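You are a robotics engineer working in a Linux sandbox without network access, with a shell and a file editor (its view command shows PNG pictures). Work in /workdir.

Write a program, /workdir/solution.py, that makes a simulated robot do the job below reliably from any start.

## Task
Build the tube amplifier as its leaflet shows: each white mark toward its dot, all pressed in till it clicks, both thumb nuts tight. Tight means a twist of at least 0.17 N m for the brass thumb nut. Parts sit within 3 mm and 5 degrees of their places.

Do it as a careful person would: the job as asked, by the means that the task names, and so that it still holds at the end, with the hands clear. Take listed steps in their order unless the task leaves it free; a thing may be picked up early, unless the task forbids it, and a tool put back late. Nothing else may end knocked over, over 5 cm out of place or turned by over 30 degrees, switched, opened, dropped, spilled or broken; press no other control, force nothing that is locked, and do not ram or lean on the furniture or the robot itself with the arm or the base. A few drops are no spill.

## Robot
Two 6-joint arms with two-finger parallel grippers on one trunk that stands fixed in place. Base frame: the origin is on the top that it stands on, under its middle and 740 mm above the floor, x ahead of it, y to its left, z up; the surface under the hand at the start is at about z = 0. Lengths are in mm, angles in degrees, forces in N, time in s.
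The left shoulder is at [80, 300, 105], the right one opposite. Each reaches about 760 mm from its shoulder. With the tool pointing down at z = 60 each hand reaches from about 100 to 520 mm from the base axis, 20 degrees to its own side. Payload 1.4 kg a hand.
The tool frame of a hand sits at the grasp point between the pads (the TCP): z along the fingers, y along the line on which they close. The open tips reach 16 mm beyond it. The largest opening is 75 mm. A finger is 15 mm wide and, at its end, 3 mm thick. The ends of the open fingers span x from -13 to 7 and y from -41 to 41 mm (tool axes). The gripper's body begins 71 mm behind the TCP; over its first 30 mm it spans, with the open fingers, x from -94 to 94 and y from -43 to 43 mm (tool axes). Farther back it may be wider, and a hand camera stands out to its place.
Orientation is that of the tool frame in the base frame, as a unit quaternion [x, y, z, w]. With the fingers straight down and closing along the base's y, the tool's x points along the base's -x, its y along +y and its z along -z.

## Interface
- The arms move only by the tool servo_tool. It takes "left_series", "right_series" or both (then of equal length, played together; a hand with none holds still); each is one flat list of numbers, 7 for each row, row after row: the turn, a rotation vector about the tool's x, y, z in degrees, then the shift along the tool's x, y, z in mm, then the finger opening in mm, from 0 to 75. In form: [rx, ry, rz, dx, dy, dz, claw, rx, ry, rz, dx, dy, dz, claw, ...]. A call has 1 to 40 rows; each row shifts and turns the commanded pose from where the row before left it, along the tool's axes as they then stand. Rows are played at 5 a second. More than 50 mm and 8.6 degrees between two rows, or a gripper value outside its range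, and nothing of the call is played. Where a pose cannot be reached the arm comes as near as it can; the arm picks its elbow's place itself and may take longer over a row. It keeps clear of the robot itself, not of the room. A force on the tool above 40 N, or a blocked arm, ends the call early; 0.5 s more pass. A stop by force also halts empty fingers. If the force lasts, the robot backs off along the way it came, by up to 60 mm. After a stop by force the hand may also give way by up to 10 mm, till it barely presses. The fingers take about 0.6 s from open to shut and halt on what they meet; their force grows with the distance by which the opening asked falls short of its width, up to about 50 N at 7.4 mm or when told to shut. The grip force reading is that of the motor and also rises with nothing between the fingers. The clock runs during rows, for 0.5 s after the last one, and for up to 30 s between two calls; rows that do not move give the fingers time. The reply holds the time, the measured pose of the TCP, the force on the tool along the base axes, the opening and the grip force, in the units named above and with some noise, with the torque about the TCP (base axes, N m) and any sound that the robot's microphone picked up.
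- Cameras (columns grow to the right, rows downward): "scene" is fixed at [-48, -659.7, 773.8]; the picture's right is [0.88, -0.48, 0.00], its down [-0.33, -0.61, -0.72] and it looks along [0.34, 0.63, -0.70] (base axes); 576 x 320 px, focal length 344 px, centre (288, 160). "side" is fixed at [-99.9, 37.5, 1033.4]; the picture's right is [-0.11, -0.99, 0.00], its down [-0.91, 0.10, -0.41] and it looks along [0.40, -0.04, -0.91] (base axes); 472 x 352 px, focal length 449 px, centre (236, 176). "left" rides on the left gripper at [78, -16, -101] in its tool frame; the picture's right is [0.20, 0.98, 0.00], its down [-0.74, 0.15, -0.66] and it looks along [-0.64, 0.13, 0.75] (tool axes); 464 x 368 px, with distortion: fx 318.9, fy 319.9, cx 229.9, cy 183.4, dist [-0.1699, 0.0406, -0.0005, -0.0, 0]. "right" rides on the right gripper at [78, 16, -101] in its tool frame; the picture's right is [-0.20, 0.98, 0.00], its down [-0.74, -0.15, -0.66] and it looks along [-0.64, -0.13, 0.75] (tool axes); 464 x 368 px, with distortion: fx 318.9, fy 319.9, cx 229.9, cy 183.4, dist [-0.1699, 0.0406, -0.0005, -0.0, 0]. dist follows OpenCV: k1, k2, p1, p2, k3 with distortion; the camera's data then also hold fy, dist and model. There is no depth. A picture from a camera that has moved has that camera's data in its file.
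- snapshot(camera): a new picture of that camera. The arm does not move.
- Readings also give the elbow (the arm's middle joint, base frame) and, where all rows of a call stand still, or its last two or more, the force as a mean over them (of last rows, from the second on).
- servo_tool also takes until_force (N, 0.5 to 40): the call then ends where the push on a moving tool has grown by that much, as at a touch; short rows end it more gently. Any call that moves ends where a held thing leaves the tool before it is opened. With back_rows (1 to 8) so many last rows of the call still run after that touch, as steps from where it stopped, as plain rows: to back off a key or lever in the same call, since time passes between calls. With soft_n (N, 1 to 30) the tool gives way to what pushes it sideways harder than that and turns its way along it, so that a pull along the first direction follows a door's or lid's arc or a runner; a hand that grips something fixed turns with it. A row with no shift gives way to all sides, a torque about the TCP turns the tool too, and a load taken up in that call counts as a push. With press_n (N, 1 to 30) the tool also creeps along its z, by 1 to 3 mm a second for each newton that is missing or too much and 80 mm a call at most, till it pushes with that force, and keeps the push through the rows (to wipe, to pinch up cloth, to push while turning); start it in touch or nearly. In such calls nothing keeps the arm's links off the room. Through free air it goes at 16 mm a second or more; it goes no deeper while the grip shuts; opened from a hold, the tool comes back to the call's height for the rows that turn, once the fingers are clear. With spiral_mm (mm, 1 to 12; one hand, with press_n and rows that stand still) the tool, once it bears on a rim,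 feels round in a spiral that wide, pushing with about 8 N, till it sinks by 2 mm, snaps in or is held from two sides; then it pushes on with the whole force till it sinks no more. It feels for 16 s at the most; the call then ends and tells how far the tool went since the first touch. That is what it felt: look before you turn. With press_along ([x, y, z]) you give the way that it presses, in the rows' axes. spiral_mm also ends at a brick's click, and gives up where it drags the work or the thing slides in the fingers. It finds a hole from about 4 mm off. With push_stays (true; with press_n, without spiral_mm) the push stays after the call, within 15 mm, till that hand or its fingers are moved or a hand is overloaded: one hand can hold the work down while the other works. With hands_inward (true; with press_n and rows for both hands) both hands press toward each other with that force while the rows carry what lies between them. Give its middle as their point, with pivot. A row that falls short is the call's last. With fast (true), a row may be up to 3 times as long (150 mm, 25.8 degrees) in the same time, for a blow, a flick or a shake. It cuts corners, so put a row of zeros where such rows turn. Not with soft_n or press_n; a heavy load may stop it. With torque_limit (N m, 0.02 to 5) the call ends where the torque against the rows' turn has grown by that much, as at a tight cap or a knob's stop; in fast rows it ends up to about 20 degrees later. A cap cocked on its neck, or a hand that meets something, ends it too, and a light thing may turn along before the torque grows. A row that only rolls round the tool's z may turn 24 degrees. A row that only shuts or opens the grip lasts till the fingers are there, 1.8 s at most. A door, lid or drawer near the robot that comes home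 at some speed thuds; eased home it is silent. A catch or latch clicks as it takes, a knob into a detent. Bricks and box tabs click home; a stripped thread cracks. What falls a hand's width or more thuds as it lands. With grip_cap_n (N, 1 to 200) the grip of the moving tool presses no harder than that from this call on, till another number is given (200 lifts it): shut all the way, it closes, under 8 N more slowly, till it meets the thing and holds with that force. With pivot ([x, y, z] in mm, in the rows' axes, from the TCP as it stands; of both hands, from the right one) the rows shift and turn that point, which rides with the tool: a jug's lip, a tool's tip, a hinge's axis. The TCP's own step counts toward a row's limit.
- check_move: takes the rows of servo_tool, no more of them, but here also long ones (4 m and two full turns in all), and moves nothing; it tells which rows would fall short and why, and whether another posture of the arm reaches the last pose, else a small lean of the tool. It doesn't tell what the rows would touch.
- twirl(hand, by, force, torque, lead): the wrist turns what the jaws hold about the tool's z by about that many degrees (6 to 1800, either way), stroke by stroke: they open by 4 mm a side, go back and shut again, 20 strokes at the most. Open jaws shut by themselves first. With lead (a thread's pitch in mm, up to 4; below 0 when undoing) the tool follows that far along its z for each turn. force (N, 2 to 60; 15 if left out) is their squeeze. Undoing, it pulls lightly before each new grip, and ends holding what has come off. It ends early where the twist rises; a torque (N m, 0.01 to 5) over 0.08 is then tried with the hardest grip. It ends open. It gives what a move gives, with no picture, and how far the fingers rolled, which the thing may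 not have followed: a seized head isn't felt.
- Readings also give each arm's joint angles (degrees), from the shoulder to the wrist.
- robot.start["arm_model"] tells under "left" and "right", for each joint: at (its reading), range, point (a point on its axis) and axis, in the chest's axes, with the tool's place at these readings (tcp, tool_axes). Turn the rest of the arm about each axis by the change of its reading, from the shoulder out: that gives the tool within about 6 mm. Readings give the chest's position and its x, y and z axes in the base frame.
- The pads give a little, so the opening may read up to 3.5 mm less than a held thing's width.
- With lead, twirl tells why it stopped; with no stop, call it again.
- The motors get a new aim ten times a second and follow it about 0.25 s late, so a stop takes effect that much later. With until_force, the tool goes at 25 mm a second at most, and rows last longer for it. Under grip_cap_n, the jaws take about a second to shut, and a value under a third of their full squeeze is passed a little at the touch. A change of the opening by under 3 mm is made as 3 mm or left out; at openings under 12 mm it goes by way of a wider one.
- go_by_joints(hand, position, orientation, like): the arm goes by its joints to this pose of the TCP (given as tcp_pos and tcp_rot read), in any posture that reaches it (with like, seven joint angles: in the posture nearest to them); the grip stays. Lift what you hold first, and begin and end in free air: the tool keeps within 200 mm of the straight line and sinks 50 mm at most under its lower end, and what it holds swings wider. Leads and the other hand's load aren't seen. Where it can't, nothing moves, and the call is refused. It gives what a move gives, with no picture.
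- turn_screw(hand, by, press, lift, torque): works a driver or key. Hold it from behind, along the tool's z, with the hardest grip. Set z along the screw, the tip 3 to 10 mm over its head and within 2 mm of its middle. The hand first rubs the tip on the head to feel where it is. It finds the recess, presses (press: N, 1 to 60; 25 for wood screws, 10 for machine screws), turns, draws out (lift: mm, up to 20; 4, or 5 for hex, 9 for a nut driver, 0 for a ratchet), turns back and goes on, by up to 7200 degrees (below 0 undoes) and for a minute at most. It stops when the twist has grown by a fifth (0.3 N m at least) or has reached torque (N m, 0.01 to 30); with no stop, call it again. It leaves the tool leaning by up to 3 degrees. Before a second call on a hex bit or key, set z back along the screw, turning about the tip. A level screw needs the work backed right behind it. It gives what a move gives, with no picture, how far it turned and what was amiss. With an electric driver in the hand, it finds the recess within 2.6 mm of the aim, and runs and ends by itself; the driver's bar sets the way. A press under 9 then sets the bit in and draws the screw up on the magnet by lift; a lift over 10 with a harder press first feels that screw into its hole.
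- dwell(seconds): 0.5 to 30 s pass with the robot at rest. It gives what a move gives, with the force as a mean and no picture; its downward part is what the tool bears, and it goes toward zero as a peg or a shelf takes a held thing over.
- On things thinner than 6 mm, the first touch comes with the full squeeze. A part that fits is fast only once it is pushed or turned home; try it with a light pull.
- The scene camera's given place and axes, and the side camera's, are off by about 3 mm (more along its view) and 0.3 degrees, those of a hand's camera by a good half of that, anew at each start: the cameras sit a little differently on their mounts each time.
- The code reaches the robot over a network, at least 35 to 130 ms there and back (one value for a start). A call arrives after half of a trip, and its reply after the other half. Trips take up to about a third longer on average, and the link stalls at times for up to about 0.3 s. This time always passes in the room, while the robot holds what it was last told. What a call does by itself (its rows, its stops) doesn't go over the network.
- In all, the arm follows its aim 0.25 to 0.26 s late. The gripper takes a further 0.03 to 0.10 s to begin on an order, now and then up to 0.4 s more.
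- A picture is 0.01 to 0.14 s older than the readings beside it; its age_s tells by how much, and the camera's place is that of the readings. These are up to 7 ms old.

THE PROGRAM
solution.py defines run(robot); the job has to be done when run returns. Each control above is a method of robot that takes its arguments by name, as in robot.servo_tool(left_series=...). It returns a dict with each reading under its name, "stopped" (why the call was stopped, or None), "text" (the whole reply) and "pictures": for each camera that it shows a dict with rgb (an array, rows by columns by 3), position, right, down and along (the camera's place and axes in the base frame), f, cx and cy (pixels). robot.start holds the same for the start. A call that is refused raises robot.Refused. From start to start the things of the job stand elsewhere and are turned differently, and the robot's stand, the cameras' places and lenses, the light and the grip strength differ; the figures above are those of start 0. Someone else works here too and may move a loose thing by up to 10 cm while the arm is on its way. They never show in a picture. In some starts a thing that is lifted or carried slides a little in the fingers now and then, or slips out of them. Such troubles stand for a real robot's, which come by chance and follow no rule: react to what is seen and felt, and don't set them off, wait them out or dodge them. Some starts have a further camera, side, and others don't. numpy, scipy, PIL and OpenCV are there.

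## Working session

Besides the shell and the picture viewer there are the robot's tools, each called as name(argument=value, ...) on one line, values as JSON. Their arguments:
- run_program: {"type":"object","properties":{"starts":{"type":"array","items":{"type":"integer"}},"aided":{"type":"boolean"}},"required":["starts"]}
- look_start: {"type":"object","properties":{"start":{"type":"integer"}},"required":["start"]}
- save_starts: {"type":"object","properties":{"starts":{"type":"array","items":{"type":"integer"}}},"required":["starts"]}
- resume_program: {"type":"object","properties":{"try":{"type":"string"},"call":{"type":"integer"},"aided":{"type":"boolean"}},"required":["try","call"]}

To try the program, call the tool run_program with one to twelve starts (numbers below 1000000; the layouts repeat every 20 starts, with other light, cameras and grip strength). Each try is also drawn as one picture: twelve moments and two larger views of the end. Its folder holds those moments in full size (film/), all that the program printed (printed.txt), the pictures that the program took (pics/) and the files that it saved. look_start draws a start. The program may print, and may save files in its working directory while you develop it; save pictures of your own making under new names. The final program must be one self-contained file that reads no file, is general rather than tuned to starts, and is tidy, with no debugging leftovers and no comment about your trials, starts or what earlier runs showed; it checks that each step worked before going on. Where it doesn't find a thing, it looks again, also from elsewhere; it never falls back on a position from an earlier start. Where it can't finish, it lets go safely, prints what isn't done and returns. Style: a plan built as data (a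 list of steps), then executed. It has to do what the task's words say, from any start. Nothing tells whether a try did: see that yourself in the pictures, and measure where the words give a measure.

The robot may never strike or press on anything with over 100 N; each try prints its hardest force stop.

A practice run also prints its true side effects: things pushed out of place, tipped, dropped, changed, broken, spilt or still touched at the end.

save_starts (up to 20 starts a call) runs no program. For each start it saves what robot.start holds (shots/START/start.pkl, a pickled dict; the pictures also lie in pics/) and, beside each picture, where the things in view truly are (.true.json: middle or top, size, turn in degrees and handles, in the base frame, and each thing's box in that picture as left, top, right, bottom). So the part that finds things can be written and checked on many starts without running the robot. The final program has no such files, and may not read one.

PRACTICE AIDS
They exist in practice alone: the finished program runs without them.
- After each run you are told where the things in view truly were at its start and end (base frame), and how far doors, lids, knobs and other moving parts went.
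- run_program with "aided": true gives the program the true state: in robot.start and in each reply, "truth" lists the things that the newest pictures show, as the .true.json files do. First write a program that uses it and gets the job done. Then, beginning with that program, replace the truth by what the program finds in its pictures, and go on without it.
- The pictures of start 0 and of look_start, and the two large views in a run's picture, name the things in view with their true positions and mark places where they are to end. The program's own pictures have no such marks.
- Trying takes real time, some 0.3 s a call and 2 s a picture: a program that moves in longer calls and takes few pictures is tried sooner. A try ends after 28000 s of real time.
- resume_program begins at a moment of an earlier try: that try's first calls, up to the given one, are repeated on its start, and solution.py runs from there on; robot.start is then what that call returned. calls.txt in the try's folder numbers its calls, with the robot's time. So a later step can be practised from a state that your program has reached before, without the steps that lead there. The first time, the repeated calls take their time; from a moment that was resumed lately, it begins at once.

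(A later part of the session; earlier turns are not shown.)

```bash
cd /workdir && ls && wc -l src/*.py dev/*.py && cat src/a_base.py src/b_arm.py
```

```text
__pycache__
build.sh
dev
mont.py
p
pics
runs
shots
solution.py
src
start0
up.py
v
   124 src/a_base.py
   228 src/b_arm.py
   247 src/c_view.py
   107 src/d_chassis.py
   121 src/e_parts.py
   134 src/e_search.py
    91 src/f_space.py
   176 src/g_bench.py
   261 src/h_hands.py
    32 dev/ba1.py
    17 dev/ba2.py
    44 dev/ba3.py
    15 dev/ba4.py
    37 dev/ba5.py
    36 dev/cam.py
   122 dev/dv.py
    38 dev/edge0.py
    27 dev/ex.py
    16 dev/g1.py
    65 dev/hooks.py
    15 dev/k1.py
    10 dev/k2.py
    29 dev/kin.py
  1489 dev/lib.py
    22 dev/m1.py
    14 dev/m2.py
     8 dev/m3.py
     5 dev/m4.py
    56 dev/m5.py
     4 dev/slots.py
     4 dev/sub.py
     5 dev/t1.py
    20 dev/t2.py
    11 dev/t3.py
    16 dev/t4.py
    29 dev/x0.py
    24 dev/x1.py
    27 dev/x2.py
    18 dev/x3.py
    14 dev/x4.py
    20 dev/x5.py
     8 dev/x6.py
     8 dev/y1.py
    17 dev/y2.py
  3811 total
"""Builds the tube amplifier of the leaflet with two soft arms and their hand cameras.

The arms' readings are off by degrees, so each arm is first calibrated on the chassis, whose
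shape is known. Every part is found by its outline, and steered into its place by a picture
that shows the part and the chassis together. Lengths are in mm, angles in degrees.
"""
import functools
import itertools
from dataclasses import dataclass, replace

import cv2
import numpy as np
from scipy.sparse.csgraph import dijkstra
from scipy.spatial.transform import Rotation

UP = np.array([0.0, 0.0, 1.0])
HANDS = ("left", "right")


class Trouble(Exception):
    """A step did not go as it should."""


class Stopped(Trouble):
    """A move ended early."""


# ---------------------------------------------------------------- geometry

def turn(vector):
    """The rotation matrix of a rotation vector."""
    return cv2.Rodrigues(np.radians(np.asarray(vector, float)))[0]


def angles(rotation):
    """The rotation vector of a rotation matrix."""
    skew = (rotation - rotation.T)[[2, 0, 1], [1, 2, 0]] / 2
    sine, cosine = np.linalg.norm(skew), (np.trace(rotation) - 1) / 2
    if cosine < -0.9:
        return Rotation.from_matrix(rotation).as_rotvec(degrees=True)
    return np.degrees(skew * (np.arctan2(sine, cosine) / sine if sine > 1e-9 else 1.0))


def frame(place=(0, 0, 0), rotation=np.eye(3)):
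    pose = np.eye(4)
    pose[:3, :3], pose[:3, 3] = rotation, place
    return pose


def upright(place, yaw=0.0):
    return frame(place, turn(UP * yaw))


def tool_pose(place, yaw, lean):
    """Fingers down, closing level, and leaning away from the camera's side by lean."""
    return frame(place, turn(UP * yaw) @ turn([0, -lean, 0]) @ np.diag([-1.0, 1.0, -1.0]))


def inverse(pose):
    return frame(-pose[:3, 3] @ pose[:3, :3], pose[:3, :3].T)


def carry(pose, points):
    return np.asarray(points, float) @ pose[:3, :3].T + pose[:3, 3]


def shifted(pose, shift):
    return frame(pose[:3, 3] + shift, pose[:3, :3])


def nudged(pose, step):
    """The pose shifted by step[:3] and turned about its own origin by step[3:]."""
    return frame(pose[:3, 3] + step[:3], turn(step[3:]) @ pose[:3, :3])


def gap(start, end):
    """The step that nudges start into end."""
    return np.r_[end[:3, 3] - start[:3, 3], angles(end[:3, :3] @ start[:3, :3].T)]


def between(start, end, shift, swing):
    """Poses from start (left out) to end, at most shift and swing apart."""
    step = gap(start, end)
    count = int(max(np.linalg.norm(step[:3]) / shift, np.linalg.norm(step[3:]) / swing)) + 1
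    return [nudged(start, step * (i + 1) / count) for i in range(count)]


def unit(vector):
    return vector / np.linalg.norm(vector)


def wrap(angle):
    return (angle + 180.0) % 360.0 - 180.0


def bearing(vector):
    return float(np.degrees(np.arctan2(vector[1], vector[0])))


def yaw_of(pose):
    """The heading of an upright thing or of a hand whose fingers close level."""
    return wrap(bearing(pose[:3, 1]) - 90.0)


def lean_of(pose):
    return float(np.degrees(np.arctan2(-pose[2, 0], -pose[2, 2])))


def tilt_of(pose):
    return float(np.degrees(np.arccos(np.clip(pose[2, 2], -1, 1))))


def minimise(misses, values, rounds=4, outlier=3.0):
    """Gauss-Newton on misses that are scaled to their deviations; large ones count less."""
    values = np.array(values, float)
    for done in range(rounds):
        miss = misses(values)
        slopes = np.array([misses(values + step) - miss for step in np.eye(len(values)) * 0.01]).T
        slopes *= 100.0
        weights = outlier / np.maximum(np.abs(miss), outlier) if done else np.ones(len(miss))
        values -= np.linalg.lstsq(slopes * np.sqrt(weights)[:, None], miss * np.sqrt(weights))[0]
    return values


# ---------------------------------------------------------------- the arms

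class Chain:
    """The kinematics of one arm, with a model of how its readings err."""

    # Joint offsets, sag of the three pitch joints, shift and turn of the base and of the camera.
    SPREAD = np.repeat([0.7, 3.0, 0.7, 3.0, 0.7, 1.8, 0.2], 3)
    # The joints' springs in N m per radian.
    STIFFNESS = np.array([85.0, 85.0, 85.0, 11.0, 11.0, 11.0])

    def __init__(self, model, chest):
        self.used = [i for i, axis in enumerate(model["axis"]) if any(axis)]
        self.home = np.array(model["at"])[self.used]
        self.limits = np.array(model["range"])[self.used]
        self.points = carry(chest, np.array(model["point"])[self.used])
        axes = np.array(model["axis"])[self.used] @ chest[:3, :3].T
        self.axes = axes / np.linalg.norm(axes, axis=1, keepdims=True)
        tool_axes = Rotation.from_matrix(np.array(model["tool_axes"]).T).as_matrix()
        self.tool = chest @ frame(model["tcp"], tool_axes)
        self.home_jacobian = self.forward(self.home)[1]
        self.errors = np.zeros(len(self.SPREAD))
        self.guess = self.home

    def forward(self, joints):
        """The tool's pose and its Jacobian."""
        rotation, shift, points, axes = np.eye(3), np.zeros(3), [], []
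        for point, axis, angle in zip(self.points, self.axes, joints - self.home):
            points.append(rotation @ point + shift)
            axes.append(rotation @ axis)
            rotation = rotation @ turn(axis * angle)
            shift = points[-1] - rotation @ point
        pose = frame(shift, rotation) @ self.tool
        axes, self.pivots = np.array(axes), np.array(points)
        return pose, np.vstack([np.radians(np.cross(axes, pose[:3, 3] - points)).T, axes.T])

    def solve(self, pose):
        """Joint angles for a pose, whatever their limits, or None."""
        for start in (self.guess, self.home):
            joints = start.copy()
            for _ in range(25):
                reached, jacobian = self.forward(joints)
                miss = gap(reached, pose)
                if np.abs(miss).max() < 0.02:
                    if self.margin(joints) > 0:
                        self.guess = joints
                    return joints
                step = np.linalg.solve(jacobian.T @ jacobian + 1e-3 * np.eye(6), jacobian.T @ miss)
                joints = joints + step * min(1.0, 20.0 / np.abs(step).max())
        return None

    def margin(self, joints):
        if joints is None:
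            return -90.0
        return min((joints - self.limits[:, 0]).min(), (self.limits[:, 1] - joints).min())

    def offsets(self, jacobian, errors):
        offsets = errors[:6].copy()
        offsets[1:4] += errors[6:9] * (self.home_jacobian - jacobian)[2, 1:4] / np.radians(300.0)
        return offsets

    def footing(self, errors):
        """The base's displacement, given that the TCP is read about right at the start."""
        drift = self.home_jacobian[:3] @ errors[:6]
        return nudged(frame(self.tool[:3, 3]), errors[9:15]) @ frame(-self.tool[:3, 3] - drift)

    def correction(self, joints, errors=None):
        """The transform that takes a read pose to the true one."""
        errors = self.errors if errors is None else errors
        read, jacobian = self.forward(joints)
        true = self.forward(joints + self.offsets(jacobian, errors))[0]
        return self.footing(errors) @ true @ inverse(read)

    def mount(self, nominal, errors=None):
        """The camera's pose in the tool's frame."""
        return nudged(nominal, (self.errors if errors is None else errors)[15:])

    def joints_for(self, pose):
        """What the joints read when the tool truly is at this pose, or None."""
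        joints = self.solve(inverse(self.footing(self.errors)) @ pose)
        if joints is None:
            return None
        return joints - self.offsets(self.forward(joints)[1], self.errors)

    def reaches(self, pose, margin=2.5):
        """Whether the joints allow the pose, and the hand stays off its own upper arm."""
        if self.margin(self.joints_for(pose)) < margin:
            return False
        upper_arm = np.linspace(self.pivots[1] - 100 * UP, self.pivots[1], 4)
        upper_arm = np.vstack([upper_arm, np.linspace(self.pivots[1], self.pivots[2], 10)])
        hand = carry(pose, [(78, 0, -101), (0, 0, 0)])
        return np.linalg.norm(upper_arm[:, None] - hand, axis=2).min() > 80

    def wound(self, joints, lever, force):
        """How far a force, at a lever from the TCP, winds the joints' springs."""
        jacobian = self.forward(joints + self.errors[:6])[1]
        torque = np.degrees(jacobian[:3]).T @ force + jacobian[3:].T @ np.cross(lever, force)
        return np.degrees(torque / 1000 / self.STIFFNESS)

    def loaded(self, aim, lever, force):
        """The aim that makes the hand, resting at aim, push with just this force."""
        joints = self.solve(aim)
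        if joints is None:
            raise Trouble("a pose is out of reach")
        wound = self.forward(joints + self.wound(joints, lever, force))[0]
        return wound @ inverse(self.forward(joints)[0]) @ aim


class Link:
    """The robot, its newest reply and what it has heard."""

    def __init__(self, robot):
        self.robot, self.reply, self.sounds = robot, robot.start, []

    def play(self, aims, rest=0, **options):
        """Sends the commanded poses of one or both arms as rows."""
        count = max(map(len, aims.values())) + rest
        for first in range(0, count, 40):
            series = {}
            for arm, poses in aims.items():
                rows = series[arm.name + "_series"] = []
                for index in range(first, min(first + 40, count)):
                    aim = poses[index] if index < len(poses) else arm.aim
                    step, arm.aim = inverse(arm.aim) @ aim, aim
                    rows += np.round([*angles(step[:3, :3]), *step[:3, 3], arm.claw], 4).tolist()
            try:
                self.reply = self.robot.servo_tool(**series, **options)
                lines = self.reply["text"].splitlines()
                self.sounds += [line for line in lines if line.startswith("heard")]
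                stopped = self.reply["stopped"] or next(
                    (line for line in lines if "out of reach" in line), None)
            except self.robot.Refused as refusal:
                stopped = str(refusal)
            if stopped:
                for arm in aims:
                    arm.aim = arm.reading
                raise Stopped(stopped)

    def heard(self, sound):
        return any(sound in line for line in self.sounds)


class Arm:
    """Moves one hand through true poses."""

    OPEN = 75.0

    def __init__(self, link, name):
        self.link, self.name, start = link, name, link.robot.start
        chest = frame(start["chest position"], np.array(start["chest axes"]).T)
        self.chain = Chain(start["arm_model"][name], chest)
        self.base = self.chain.points[0]
        self.side = np.sign(self.base[1])
        self.rest = np.array([260.0, self.base[1], 210.0])
        self.aim = self.reading
        self.claw = self.OPEN
        self.lens = inverse(self.reading) @ picture_pose(start["pictures"][name])
        self.part = self.hold = self.taken = None
        self.middle, self.merit = 0.0, 1.0

    def read(self, quantity):
        return np.array(self.link.reply["%s_%s" % (self.name, quantity)], float)

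    @property
    def reading(self):
        return frame(self.read("tcp_pos"), Rotation.from_quat(self.read("tcp_rot")).as_matrix())

    @property
    def joints(self):
        return self.read("joint angles")[self.chain.used]

    @property
    def pose(self):
        return self.chain.correction(self.joints) @ self.reading

    @property
    def opening(self):
        return float(self.read("opening"))

    def as_read(self, pose):
        joints = self.chain.joints_for(pose)
        if joints is None:
            raise Trouble("a pose is out of the %s arm's reach" % self.name)
        return inverse(self.chain.correction(joints)) @ pose

    def play(self, aims, rest=0, **options):
        self.link.play({self: aims}, rest, **options)

    def aims_through(self, poses, step=20.0, swing=6.0):
        aims = [self.aim]
        for pose in poses:
            aims += between(aims[-1], self.as_read(pose), step, swing)
        return aims[1:]

    def move(self, *poses, step=20.0, rest=0):
        """Goes through true poses in straight lines."""
        self.play(self.aims_through(poses, step), rest)

    def nudge(self, change, step=20.0, rest=0):
        """Shifts and turns the commanded pose."""
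        change = np.r_[change, np.zeros(6 - len(change))]
        self.play(between(self.aim, nudged(self.aim, change), step, 6.0), rest)

    def settle(self, pose, within=0.8, tries=5):
        """Works against the joints' friction till the hand is at the pose."""
        for _ in range(tries):
            miss = gap(self.pose, pose)
            if np.linalg.norm(miss[:3]) < within and np.linalg.norm(miss[3:]) < 0.8:
                break
            self.nudge(miss * [0.8, 0.8, 0.6, 0.6, 0.6, 0.6])

    def fingers(self, opening, rest=2, **options):
        self.claw = float(np.clip(opening, 0.0, self.OPEN))
        self.play([], rest, **options)

    def look(self):
        """A picture of the hand's camera, placed by the calibrated readings."""
        picture = self.link.robot.snapshot(camera=self.name)["pictures"][self.name]
        view = View(picture)
        view.hand, view.joints, view.opening = self.name, self.joints, self.opening
        view.reading = picture_pose(picture) @ inverse(self.lens)
        self.place(view)
        return view

    def place(self, view, errors=None):
        view.mount = self.chain.mount(self.lens, errors)
        view.pose = self.chain.correction(view.joints, errors) @ view.reading @ view.mount
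```

```bash
cd /workdir && cat src/c_view.py src/d_chassis.py
```

```text
# ---------------------------------------------------------------- pictures and outlines

def picture_pose(picture):
    axes = np.array([picture["right"], picture["down"], picture["along"]]).T
    return frame(picture["position"], Rotation.from_matrix(axes).as_matrix())


# A finger's corners in the tool's frame: x, distance outward from its pad, z.
FINGER = np.array([(7, 0, 16), (7, 3, 16), (-3, 0, 16), (-3, 3, 16), (7, 0, -20), (7, 10, -20),
                   (-38, 0, -20), (-38, 10, -20), (7, 17, -40), (-58, 17, -40), (-58, 0, -40),
                   (7, 0, -68), (7, 29, -68), (-92, 0, -68), (-92, 36, -62)], float)
RAIL_Z = -68.0


class View:
    """One picture with its camera."""

    def __init__(self, picture):
        self.rgb = np.asarray(picture["rgb"])
        self.image = cv2.GaussianBlur(self.rgb.astype(np.float32), (0, 0), 0.8)
        self.focal = np.array([picture["f"], picture.get("fy", picture["f"])])
        self.centre = np.array([picture["cx"], picture["cy"]])
        self.dist = np.array(picture.get("dist", np.zeros(5)), float)
        self.pose = picture_pose(picture)
        self.hand = self.joints = self.opening = self.reading = self.mount = None
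        self.memory = {}

    @property
    def eye(self):
        return self.pose[:3, 3]

    @property
    def tool(self):
        return self.pose @ inverse(self.mount)

    def bend(self, flat):
        k1, k2, p1, p2, k3 = self.dist
        x, y = flat[..., 0], flat[..., 1]
        r2 = x * x + y * y
        skew = np.stack([2 * p1 * x * y + p2 * (r2 + 2 * x * x),
                         p1 * (r2 + 2 * y * y) + 2 * p2 * x * y], -1)
        return (1 + r2 * (k1 + r2 * (k2 + r2 * k3)))[..., None], skew

    def pixels(self, points, pose=None):
        pose = self.pose if pose is None else pose
        local = (np.asarray(points, float) - pose[:3, 3]) @ pose[:3, :3]
        flat = np.clip(local[..., :2] / np.maximum(local[..., 2:], 1.0), -1.6, 1.6)
        scale, skew = self.bend(flat)
        return (flat * scale + skew) * self.focal + self.centre

    def rays(self, pixels):
        """Lines of sight in the camera's frame."""
        flat = bent = (np.asarray(pixels, float) - self.centre) / self.focal
        for _ in range(10):
            scale, skew = self.bend(flat)
            flat = (bent - skew) / scale
        return np.concatenate([flat, np.ones_like(flat[..., :1])], -1)

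    def at_height(self, pixels, height):
        rays = self.rays(pixels) @ self.pose[:3, :3].T
        return self.eye + rays * (height - self.eye[2]) / np.minimum(rays[..., 2:], -1e-3)

    def finger_mask(self):
        """Which pixels show something else than the hand itself."""
        mask = np.ones(self.rgb.shape[:2], np.uint8)
        solids = [np.array([(x, y, z) for x in (-94, 7) for y in np.linspace(-75, 75, 13)
                            for z in (RAIL_Z, -110)])]
        for side in (-1, 1):
            corners = (FINGER + [0, self.opening / 2, 0]) * [1, side, 1]
            solids += [corners[:8], corners[4:11], corners[[4, 6, 8, 9, 10, 11, 12, 13, 14]]]
        for solid in solids:
            hull = cv2.convexHull(np.round(self.pixels(solid, self.mount)).astype(np.int32))
            cv2.fillConvexPoly(mask, hull, 0)
        mask[[0, -1]] = mask[:, [0, -1]] = 0
        return cv2.erode(mask, np.ones((7, 7), np.uint8)) > 0

    def shows(self, pixels):
        return lookup(self.kept(View.finger_mask), pixels)

    def kept(self, function, *arguments):
        """What a function makes of this view, worked out only once."""
        key = (function, *arguments)
        if key not in self.memory:
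            self.memory[key] = function(self, *arguments)
        return self.memory[key]

    def colours(self, pixels):
        flat = np.asarray(pixels, np.float32).reshape(-1, pixels.shape[-2], 2)
        colours = cv2.remap(self.image, flat, None, cv2.INTER_CUBIC, borderMode=cv2.BORDER_REPLICATE)
        return colours.reshape(*pixels.shape[:-1], 3)

    def edges(self, points, tangents, reach, pose=None):
        """The nearest strong edge across each outline point: its pixel, normal and strength."""
        start = self.pixels(points, pose)
        along = self.pixels(points + 0.2 * tangents, pose) - start
        along /= np.linalg.norm(along, axis=1, keepdims=True) + 1e-9
        normal = along[:, ::-1] * [1, -1]
        steps = np.arange(-reach - 1.25, reach + 1.3, 0.25)
        line = start[:, None] + normal[:, None] * steps[:, None]
        profile = sum(self.colours(line + k * along[:, None]) for k in (-1.5, 0, 1.5)) / 3
        slope = np.linalg.norm(profile[:, 8:] - profile[:, :-8], axis=2)
        steps = steps[4:-4]
        peak = (slope[:, 1:-1] >= slope[:, :-2]) & (slope[:, 1:-1] >= slope[:, 2:])
        merit = peak * slope[:, 1:-1] / (1 + (steps[1:-1] / (0.7 * reach)) ** 2)
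        best = merit.argmax(1)
        rows = np.arange(len(best))
        level = profile[rows, best + 5].mean(1)
        strength = peak[rows, best] * slope[rows, best + 1] / (12 + 0.12 * level)
        return start + normal * steps[best + 1, None], normal, strength


def lookup(table, pixels):
    """A table's entries at pixels; those outside get its border's."""
    x = np.clip(np.rint(pixels[..., 0]), 0, table.shape[1] - 1).astype(int)
    y = np.clip(np.rint(pixels[..., 1]), 0, table.shape[0] - 1).astype(int)
    return table[y, x]


def arc(centre, radius, middle=0.0, half=180.0, spacing=3.0):
    """Points and tangents of a level arc."""
    count = max(4, int(np.radians(2 * half) * radius / spacing))
    turns = np.radians(middle + half * (2 * (np.arange(count) + 0.5) / count - 1))
    x, y, zero = np.cos(turns), np.sin(turns), np.zeros(count)
    return np.c_[centre[0] + radius * x, centre[1] + radius * y, centre[2] + zero, -y, x, zero]


def stroke(start, end, spacing=3.0):
    """Points and tangents of a straight line."""
    start, end = np.array(start, float), np.array(end, float)
    length = np.linalg.norm(end - start)
    count = max(1, int(length / spacing))
    points = start + (end - start) * ((np.arange(count) + 0.5) / count)[:, None]
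    return np.c_[points, np.tile((end - start) / length, (count, 1))]


def flanks(eye, centre, radius, low, high, spacing=3.0):
    """The two sides of an upright cylinder as the eye sees them."""
    toward = eye[:2] - centre[:2]
    half = np.degrees(np.arccos(min(1.0, radius / np.linalg.norm(toward))))
    sides = [np.r_[centre[:2], 0] + turn(UP * (bearing(toward) + s * half))[:, 0] * radius
             for s in (-1, 1)]
    return np.vstack([stroke(side + UP * low, side + UP * high, spacing) for side in sides])


def near_rim(eye, centre, radius, half=80.0, spacing=3.0):
    return arc(centre, radius, bearing(eye[:2] - centre[:2]), half, spacing)


def far_rim(eye, centre, radius, half=85.0, spacing=3.0):
    return arc(centre, radius, bearing(eye[:2] - centre[:2]) + 180, half, spacing)


def hidden(eye, points, pillars):
    """Which points lie behind upright cylinders (x, y, radius, low, high)."""
    covered = np.zeros(points.shape[:-1], bool)
    sight = points - eye
    square = (sight[..., :2] ** 2).sum(-1) + 1e-9
    for x, y, radius, low, high in pillars:
        nearest = sight[..., :2] @ ([x, y] - eye[:2]) / square
        spread = nearest ** 2 - (np.sum(([x, y] - eye[:2]) ** 2) - radius ** 2) / square
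        half = np.sqrt(np.maximum(spread, 0))
        enter, leave = np.maximum(nearest - half, 0), np.minimum(nearest + half, 1)
        first, last = eye[2] + sight[..., 2] * enter, eye[2] + sight[..., 2] * leave
        covered |= ((leave > enter) & (np.minimum(first, last) < high)
                    & (np.maximum(first, last) > low))
    return covered


@dataclass
class Fit:
    pose: np.ndarray
    support: float = 0.0
    count: int = 0
    weight: np.ndarray = None


def fit_outline(view, pose, outline, spread, reaches, pillars=(), spots=None, prior=None):
    """Moves a thing from pose till its outline lies on the picture's edges.

    outline(eye) gives points and tangents in the thing's frame. spread tells how far the thing
    may lie from the prior pose: six deviations, or a whitening matrix. spots pairs points of
    the thing with the pixels that may show them.
    """
    prior = pose if prior is None else prior
    whiten = np.diag(1 / np.asarray(spread, float)) if np.ndim(spread) == 1 else spread
    marks, blobs = spots if spots and len(spots[1]) else (np.zeros((0, 3)), np.zeros((1, 2)))
    fit = Fit(pose)
    for reach in reaches:
        shape = outline(carry(inverse(fit.pose), view.eye))
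        points = carry(fit.pose, shape[:, :3])
        seen = view.shows(view.pixels(points)) & ~hidden(view.eye, points, pillars)
        if seen.sum() < 8:
            return Fit(pose)
        found, normal, strength = view.edges(points[seen], shape[seen, 3:] @ fit.pose[:3, :3].T,
                                             reach)
        trust = np.clip(strength - 0.3, 0, 1)
        apart = np.linalg.norm(view.pixels(carry(fit.pose, marks))[:, None] - blobs, axis=2)
        close = apart.min(1) < 1.5 * reach
        model = np.vstack([shape[seen, :3], marks[close], marks[close]])
        found = np.vstack([found] + [blobs[apart.argmin(1)[close]]] * 2)
        normal = np.vstack([normal, np.repeat(np.eye(2), close.sum(), 0)])
        trust = np.r_[trust, np.full(2 * close.sum(), 10.0)]

        def misses(moved):
            return ((view.pixels(carry(moved, model)) - found) * normal).sum(1)

        steps = np.eye(6) * 0.01
        slopes = np.array([misses(nudged(fit.pose, step)) for step in steps]).T
        slopes = (slopes - misses(fit.pose)[:, None]) / 0.01
        for _ in range(5):
            miss = misses(fit.pose)
            weights = trust / (1 + (miss / (0.25 * reach)) ** 2) / (0.4 + 0.2 * reach) ** 2
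            fit.weight = slopes.T @ (slopes * weights[:, None])
            pull = slopes.T @ (weights * miss) + whiten.T @ whiten @ gap(prior, fit.pose)
            fit.pose = nudged(fit.pose, -np.linalg.solve(fit.weight + whiten.T @ whiten, pull))
        on_edge = (np.abs(misses(fit.pose)) < 1.0) & (trust > 0.2)
        fit.count = int(on_edge.sum())
        fit.support = float(on_edge.mean())
    return fit


def white_dots(view):
    """The pixels of small white spots on a reddish ground."""
    light = view.image.min(2)
    ground = cv2.morphologyEx(light, cv2.MORPH_OPEN,
                              cv2.getStructuringElement(cv2.MORPH_ELLIPSE, (25, 25)))
    ground = np.minimum(ground, cv2.medianBlur(light.astype(np.uint8), 31))
    peak = cv2.dilate(light, np.ones((5, 5), np.uint8))
    bright = (light > (peak + ground) / 2) & (peak > 1.5 * ground + 20)
    dots = []
    for x, y, w, h, area in cv2.connectedComponentsWithStats(bright.astype(np.uint8))[2][1:]:
        window = np.s_[y - 3:y + h + 3, x - 3:x + w + 3]
        if (not 8 <= area <= 450 or area < 0.58 * w * h or max(w, h) > 2.4 * min(w, h)
                or min(x, y) < 3 or light[window].shape != (h + 6, w + 6)):
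            continue
        patch = view.image[window]
        ring = np.r_[patch[0], patch[-1], patch[:, 0], patch[:, -1]]
        around, top = np.median(ring, 0), light[window].max()
        if (around[0] < 1.1 * around[1]
                or np.percentile(ring.min(1), 92) > 0.7 * around.min() + 0.3 * top):
            continue
        mass = np.clip((light[window] - around.min()) / (top - around.min()) * 2.5 - 0.75, 0, 1)
        rows, columns = np.mgrid[window]
        dots.append([(mass * columns).sum() / mass.sum(), (mass * rows).sum() / mass.sum()])
    return np.array(dots).reshape(-1, 2)


# ---------------------------------------------------------------- the chassis

# The kit's measures. The chassis' frame lies on its top at the middle socket, x to the rear.
MAT_Z, RACK_Z, DECK_Z = 9.0, 25.5, 60.2
DOTS = np.array([(32, 115, 0), (39, 40, 0), (39, -40, 0), (32, -115, 0), (-21, 65, 0), (-21, 0, 0),
                 (-21, -65, 0), (-42.5, 125, 0), (-42.5, -125, 0)], float)
SOCKETS = [(60, 115), (60, 40), (60, -40), (60, -115), (0, 65), (0, 0), (0, -65)]
COLLARS = [(-61.5, 56), (-61.5, 0), (-61.5, -56)]
SHAFTS = [(-63.3, 125), (-63.3, -125)]
POSTS = [(0, 125), (0, -125)]
SOCKET_R, SOCKET_Z = 16.75, 14.6
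FLANGE_R, FLANGE_Z, COLLAR_R, COLLAR_Z = 16.0, 6.75, 11.35, 18.85
SHAFT_R, SHAFT_Z = 2.8, 15.3
POST_R, POST_Z, STUD_R, STUD_Z = 6.9, 114.0, 3.0, 126.0


def chassis_outline(eye, covered=()):
    """The edges of the sockets, collars and posts; covered names those that hold a part."""
    shapes = []
    for socket in SOCKETS:
        shapes += [near_rim(eye, np.r_[socket, 0], SOCKET_R, 70),
                   flanks(eye, np.array(socket), SOCKET_R, 2, SOCKET_Z - 2)]
        if socket not in covered:
            shapes.append(far_rim(eye, np.r_[socket, SOCKET_Z], SOCKET_R))
    for collar in COLLARS:
        shapes.append(near_rim(eye, np.r_[collar, FLANGE_Z], FLANGE_R, 100))
        if collar not in covered:
            shapes.append(arc(np.r_[collar, COLLAR_Z], COLLAR_R))
    shapes += [flanks(eye, np.array(post), POST_R, 8, POST_Z - 5, 8) for post in POSTS]
    return np.vstack(shapes)


def chassis_guesses(view, dots):
    """Poses of the chassis that put three or more of its dots on dots in the picture."""
    flat = view.at_height(dots, DECK_Z)
    near = np.linalg.norm(flat - view.eye, axis=1) < 480
    dots, seen, known = dots[near], flat[near, :2] @ [1, 1j], DOTS[:, :2] @ [1, 1j]
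    matches = {}
    for i, j in itertools.combinations(range(len(seen)), 2):
        for a, b in itertools.permutations(range(len(known)), 2):
            factor = (seen[i] - seen[j]) / (known[a] - known[b])
            if abs(abs(factor) - 1) > 0.3 or abs(np.angle(factor, deg=True)) > 50:
                continue
            origin = seen[i] - factor * known[a]
            apart = np.abs((known * factor + origin)[:, None] - seen)
            pairs = tuple((k, apart[k].argmin()) for k in np.flatnonzero(apart.min(1) < 11))
            if len(pairs) >= 3:
                matches[pairs] = upright([origin.real, origin.imag, DECK_Z],
                                         np.angle(factor, deg=True))
    guesses = []
    for pairs in sorted(matches, key=len, reverse=True)[:25]:
        marks, blobs = (list(indices) for indices in zip(*pairs))

        def misses(step):
            moved = view.pixels(carry(nudged(matches[pairs], step), DOTS[marks]))
            return np.r_[(moved - dots[blobs]).ravel() / 0.5, step / [99, 99, 20, 4, 4, 99]]

        step = minimise(misses, np.zeros(6), 6, 1.0)
        pose = nudged(matches[pairs], step)
        apart = np.linalg.norm(view.pixels(carry(pose, DOTS))[:, None] - dots, axis=2).min(1)
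        if tilt_of(pose) < 12:
            guesses.append(((apart < 1.5).sum() - np.abs(misses(step)).sum() / 50, pose))
    return [pose for _, pose in sorted(guesses, key=lambda guess: -guess[0])[:3]]


def find_chassis(view, pillars=(), covered=()):
    """The chassis' pose as this view has it, with no earlier knowledge; or None."""
    dots = white_dots(view)
    fits = [fit_outline(view, pose, lambda eye: chassis_outline(eye, covered),
                        [30, 30, 20, 4, 4, 10], (5, 3, 2), pillars, (DOTS, dots))
            for pose in chassis_guesses(view, dots)]
    fits = [fit for fit in fits if fit.support > 0.55 and fit.count > 70]
    return max(fits, key=lambda fit: fit.count, default=None)


def track_chassis(view, pose, doubt=1.0, pillars=(), covered=()):
    """The chassis' pose as this view has it, near a known one; or None."""
    fit = fit_outline(view, pose, lambda eye: chassis_outline(eye, covered),
                      doubt * np.array([2, 2, 1.5, 0.4, 0.4, 0.5]), (8 * doubt ** 0.5, 5, 3, 2),
                      pillars, (DOTS, white_dots(view)))
    return fit if fit.support > 0.55 and fit.count > 30 else None


def calibrate(arms, sightings):
    """Fits the arms' error models and the chassis' pose to views of the chassis."""
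    size = len(Chain.SPREAD)
    first = sightings[0][0].pose @ sightings[0][1]

    def misses(values):
        chassis = upright([*values[-3:-1], DECK_Z], values[-1])
        errors = dict(zip(HANDS, values[:-3].reshape(2, size)))
        parts = [errors[hand] / Chain.SPREAD for hand in HANDS]
        for view, seen in sightings:
            arms[view.hand].place(view, errors[view.hand])
            parts.append(gap(view.pose, chassis @ inverse(seen)) / ([0.7] * 3 + [0.18] * 3))
        return np.concatenate(parts)

    start = np.r_[[*arms["left"].chain.errors, *arms["right"].chain.errors], first[:2, 3],
                  yaw_of(first)]
    values = minimise(misses, start)
    for hand, errors in zip(HANDS, values[:-3].reshape(2, size)):
        arms[hand].chain.errors = errors
    for view, _ in sightings:
        arms[view.hand].place(view)
    return upright([*values[-3:-1], DECK_Z], values[-1])
```

```bash
cd /workdir && cat src/e_parts.py src/e_search.py
```

```text
# ---------------------------------------------------------------- the parts

@dataclass(frozen=True, eq=False)
class Kind:
    """A part's shape, from the middle of its body's bottom, turned as it sits on the chassis."""
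    name: str
    radius: float
    height: float
    width: float                    # the grip's opening when it is held
    grip: float                     # the height at which it is held
    stands: float = MAT_Z           # the height at which it is laid out
    spigot: float = 0.0             # how far it goes on below its body
    sunk: float = 0.0               # up to what height it is hidden unless it is held
    square: bool = False
    walls: tuple = ()               # radius, low, high
    rims: tuple = ()                # radius, height: edges that show on the near side
    rings: tuple = ()               # radius, height: edges that show all round
    stripe: tuple = ()              # the white mark on its wall: x, low, high
    pointer: tuple = ()             # the white mark on its top: from x, to x, half width
    paints: tuple = ()              # colour, radius, height

    @property
    def marked(self):
        return bool(self.stripe or self.pointer)

    def lifted(self):
        """The same kind with nothing of it hidden."""
        return replace(self, sunk=0.0)

    def body(self, eye, spacing=3.0):
        axis = np.zeros(2)
        shapes = [flanks(eye, axis, *wall, 1.3 * spacing) for wall in self.walls]
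        shapes += [near_rim(eye, UP * z, radius, 75, spacing) for radius, z in self.rims]
        shapes += [arc(UP * z, radius, spacing=spacing) for radius, z in self.rings]
        if self.square:
            shapes.append(box_edges(eye, self.width / 2 + 0.2, self.height, 1.3 * spacing))
        shape = np.vstack(shapes)
        return shape[shape[:, 2] >= self.sunk]

    def outline(self, eye):
        shapes = [self.body(eye)]
        if self.stripe and eye[0] < 2 * self.stripe[0] - 0.4 * abs(eye[1]):
            x, low, high = self.stripe
            shapes += [stroke((x, y, low + 1.5), (x, y, high - 1.5)) for y in (-2.2, 2.2)]
            shapes += [stroke((x, -1, z), (x, 1, z), 1.0) for z in (low, high)]
        if self.pointer:
            (start, end, half), z = self.pointer, self.height + 0.3
            shapes += [stroke((start + 1, y, z), (end - 1, y, z), 2.0) for y in (-half, half)]
            shapes += [stroke((x, -0.5, z), (x, 0.5, z)) for x in (start, end)]
        return np.vstack(shapes)

    def hull(self):
        """Points on its surface."""
        rings = [arc(UP * z, self.radius, spacing=8)[:, :3]
                 for z in np.linspace(0, self.height, int(self.height / 12) + 2)]
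        return np.vstack(rings + [-UP * self.spigot])


def box_edges(eye, half, height, spacing, rounding=5.0):
    """The silhouette of a square box with rounded edges."""
    core = np.array([half, half, height / 2]) - rounding
    shapes = []
    for first, second, along in (np.roll(np.eye(3), shift, 0) for shift in range(3)):
        for one, other in itertools.product((first, -first), (second, -second)):
            middle = UP * height / 2 + (one + other) * core
            facing = (eye - middle) @ one - rounding, (eye - middle) @ other - rounding
            if facing[0] * facing[1] < 0:
                middle += rounding * (abs(facing[1]) * one + abs(facing[0]) * other) / np.hypot(*facing)
                shapes.append(stroke(middle - along * core, middle + along * core, spacing))
    return np.vstack(shapes)


IN_RACK = dict(stands=RACK_Z, spigot=13.5)
TRANSFORMER = Kind("transformer", 29.0, 58.7, 45.8, 37.0, **IN_RACK, square=True,
                   stripe=(-23.3, 5.4, 54.8), pointer=(-19.5, -4.0, 2.1),
                   paints=(("green", 21, 35), ("green", 12, 57)))
CAPACITOR = Kind("capacitor", 17.5, 62.6, 33.8, 39.0, **IN_RACK, walls=((17.35, 5, 56),),
                 rims=((16.4, 0.95),), rings=((13.2, 62.1),), stripe=(-18.25, 1.8, 60.7),
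                 pointer=(-17.9, -4.2, 2.1),
                 paints=(("blue", 17, 20), ("blue", 17, 45), ("grey", 8, 62)))
POWER_TUBE = Kind("power tube", 16.3, 80.0, 28.8, 52.0, **IN_RACK,
                  walls=((15.9, 3, 17), (14.9, 30, 62)),
                  rims=((15.9, 0.5), (12.25, 29.3), (12.25, 64.3), (11.1, 76.9)),
                  stripe=(-16.4, 1.1, 22.4), paints=(("red", 16, 8), ("red", 16, 17)))
RECTIFIER = Kind("rectifier tube", 16.3, 92.0, 28.8, 54.0, **IN_RACK,
                 walls=((15.9, 3, 17), (14.9, 30, 73)),
                 rims=((15.9, 0.5), (12.25, 29.3), (12.25, 76.3), (11.1, 88.9)),
                 stripe=(-16.4, 1.1, 22.4), paints=(("dark", 16, 8), ("dark", 16, 17)))
SMALL_TUBE = Kind("small tube", 10.5, 56.0, 19.3, 36.0, sunk=19.0, walls=((10.55, 9, 45),),
                  rims=((9.55, 6.8), (8.7, 11.5), (8.75, 45.6), (7.35, 53.8)), rings=((7.35, 53.8),),
                  paints=(("slate", 3, 34),))
SHIELD = Kind("shield", 13.9, 53.2, 26.9, 33.0, walls=((13.75, 4, 48),), rims=((14.05, 0.3),),
              rings=((12.07, 53.2), (6.73, 53.2)), paints=(("grey", 9.5, 53), ("dark", 2, 53)))
KNOB = Kind("knob", 15.0, 22.1, 25.1, 16.0, walls=((13.0, 8, 18),), rims=((15.0, 0),),
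            rings=((12.4, 21.8),), pointer=(0.0, 13.6, 1.35), paints=(("black", 13, 10),))
NUT = Kind("thumb nut", 12.7, 15.4, 24.0, 13.5, rims=((12.35, 5.5),),
           rings=((12.35, 15.2), (3.0, 15.4)), paints=(("brass", 8, 15.4),))
# How many the kit has of each, the most distinct first.
KIT = {TRANSFORMER: 2, CAPACITOR: 2, POWER_TUBE: 2, RECTIFIER: 1, NUT: 2, KNOB: 2, SHIELD: 3,
       SMALL_TUBE: 3}
KINDS = tuple(KIT)


@dataclass(eq=False)
class Part:
    kind: Kind
    pose: np.ndarray
    merit: float = 0.0
    turned: bool = False            # whether its mark has been seen
    fitted: bool = False

    @property
    def place(self):
        return self.pose[:3, 3]

    @property
    def pillar(self):
        return (*self.place[:2], self.kind.radius, self.place[2], self.place[2] + self.kind.height)


# ---------------------------------------------------------------- finding parts in a picture

# Colours as ranges of hue, saturation and value.
PAINTS = {"green": ((70, 175), (0.17, 1), (0, 1)), "blue": ((200, 255), (0.33, 1), (0, 1)),
          "red": ((-18, 18), (0.6, 1), (0, 1)), "brass": ((28, 60), (0.55, 1), (0, 1)),
          "black": ((-60, 300), (0, 1), (0, 0.18)), "dark": ((-60, 300), (0, 1), (0, 0.28)),
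          "grey": ((-60, 300), (0, 0.36), (0, 1)), "slate": ((-60, 300), (0, 0.4), (0, 0.4))}


def paint_map(view, paint):
    hsv = cv2.cvtColor(view.image / 255, cv2.COLOR_RGB2HSV)
    hsv[..., 0] = (hsv[..., 0] + 60) % 360 - 60
    low, high = np.array(PAINTS[paint]).T
    return ((hsv >= low) & (hsv <= high)).all(2)


def edge_maps(view):
    """For eight directions, how clearly an edge runs that way near each pixel."""
    dx, dy = (cv2.Sobel(view.image, -1, *order) / 8 for order in ((1, 0), (0, 1)))
    level, maps = 1.5 + 0.03 * view.image.mean(2), []
    for angle in np.radians(np.arange(8) * 22.5):
        across = np.linalg.norm(dy * np.cos(angle) - dx * np.sin(angle), axis=2)
        along = np.linalg.norm(dx * np.cos(angle) + dy * np.sin(angle), axis=2)
        clear = np.clip((across - 1.2 * along) / level - 0.3, 0, 1)
        maps.append(cv2.dilate(clear.astype(np.float32), np.ones((3, 3), np.uint8)))
    return np.stack(maps, -1)


def facing(view, places, points):
    """Points, given for an eye toward -x, turned toward the camera at each of the places."""
    away = (places - view.eye)[:, :2] @ [1, 1j]
    flat = (away / np.abs(away))[:, None] * (points[:, :2] @ [1, 1j])
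    return places[:, None] + np.stack([flat.real, flat.imag, 0 * flat.real + points[:, 2]], -1)


def painted(view, kind, places):
    """At which of the places the kind's colours show."""
    fits = np.ones(len(places), bool)
    for paint, radius, height in kind.paints if len(places) else ():
        pixels = view.pixels(facing(view, places, arc(UP * height, radius, 180, 60, radius / 3)[:, :3]))
        seen = view.shows(pixels)
        fits &= (lookup(view.kept(paint_map, paint), pixels) & seen).sum(1) > 0.45 * seen.sum(1)
    return fits


def matches(view, points, onward, pillars=()):
    """How well each row of outline points, which runs toward onward, lies on edges."""
    pixels = view.pixels(points)
    ways = np.rint(np.angle((view.pixels(onward) - pixels) @ [1, 1j]) * 8 / np.pi).astype(int) % 8
    seen = view.shows(pixels) & ~hidden(view.eye, points, pillars)
    match = np.take_along_axis(lookup(view.kept(edge_maps), pixels), ways[..., None], -1)[..., 0]
    return (match * seen).sum(1) / (seen.sum(1) + 0.3 * (~seen).sum(1))


def likely_poses(view, kind, centre, reach, pillars, count):
    """The upright poses on a centre's level at which the kind's body best matches the picture."""
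    places = centre + grid((-reach, reach), (-reach, reach), (0, 0), spacing=2.5)
    places = places[view.shows(view.pixels(places + UP * kind.height / 2))]
    places = places[~hidden(view.eye, places + UP * 0.7 * kind.height, pillars)]
    places = places[painted(view, kind, places)]
    found = []
    for yaw in range(0, 90 if kind.square else 1, 9) if len(places) else ():
        spin = turn(UP * yaw)
        shape = kind.body(spin.T @ [-180, 0, 200], 5.0)
        points, onward = (facing(view, places, (shape[:, :3] + step * shape[:, 3:]) @ spin.T)
                          for step in (0, 0.5))
        scores = matches(view, points, onward, pillars)
        found += [(scores[i], places[i], bearing(places[i] - view.eye) + yaw)
                  for i in np.argsort(-scores)[:300] if scores[i] > 0.4]
    poses = []
    for _, place, yaw in sorted(found, key=lambda entry: -entry[0]):
        if len(poses) < count and all(np.linalg.norm(place - pose[:3, 3]) > 7 for pose in poses):
            poses.append(upright(place, yaw))
    return poses


def turn_to_mark(view, kind, pose, pillars=()):
    """The pose turned so that the white mark lies where the picture shows one; or None."""
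    lines = []
    if kind.stripe:
        x, low, high = kind.stripe
        lines.append(np.linspace((x, 0, low + 3), (x, 0, high - 3), 8))
    if kind.pointer:
        start, end, _ = kind.pointer
        lines.append(np.linspace((start + 3, 0, kind.height), (end - 2, 0, kind.height), 5))
    best, found = 0.25, None
    for yaw in range(0, 360, 90 if kind.square else 3):
        turned = pose @ upright((0, 0, 0), yaw)
        front = carry(inverse(turned), view.eye)
        contrasts = []
        for line in lines:
            if line[0, 2] < kind.height and front[0] > 2 * line[0, 0] - 0.3 * abs(front[1]):
                continue
            points = carry(turned, [line + (0, aside, 0) for aside in (0, -4.5, 4.5)])
            pixels = view.pixels(points)
            white = view.colours(pixels).min(2) + 12
            seen = (view.shows(pixels) & ~hidden(view.eye, points, pillars)).all(0)
            if seen.sum() >= 3:
                contrasts.append(np.percentile((1 - white[1:].max(0) / white[0])[seen], 30))
        if contrasts and max(contrasts) > best:
            best, found = max(contrasts), turned
    return found


def fit_part(view, kind, pose, spread, pillars=(), start=None):
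    """The part near this pose, as the picture has it: first its body, then its mark."""
    fit = fit_outline(view, pose if start is None else start, kind.body, spread, (5, 4, 3, 2), pillars,
                      prior=pose)
    turned = turn_to_mark(view, kind, fit.pose, pillars) if kind.marked else None
    if turned is not None:
        prior = pose @ upright((0, 0, 0), yaw_of(inverse(pose) @ turned))
        fit = fit_outline(view, turned, kind.outline, spread, (3, 2), pillars, prior=prior)
    whole = len(kind.body(carry(inverse(fit.pose), view.eye)))
    merit = fit.support * min(1.0, fit.count / (0.6 * whole)) - 0.1 * (kind.marked and turned is None)
    return Part(kind, fit.pose, merit, turned is not None)


def search(view, kind, centre, reach, pillars=(), count=6):
    """The parts of a kind that show near a centre, the surest first."""
    parts = [fit_part(view, kind, pose, [4, 4, 1.5, 0.3, 0.3, 6], pillars)
             for pose in likely_poses(view, kind, centre, reach, pillars, count)]
    return apart(part for part in parts if part.merit > 0.55 and painted(view, kind, part.place[None])[0])


def apart(parts):
    """The surest of the parts, so that no two stand in one place."""
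    kept = []
    for part in sorted(parts, key=lambda part: -part.merit):
        if all(np.linalg.norm((part.place - other.place)[:2]) > 0.7 * (part.kind.radius + other.kind.radius)
               for other in kept):
            kept.append(part)
    return kept
```

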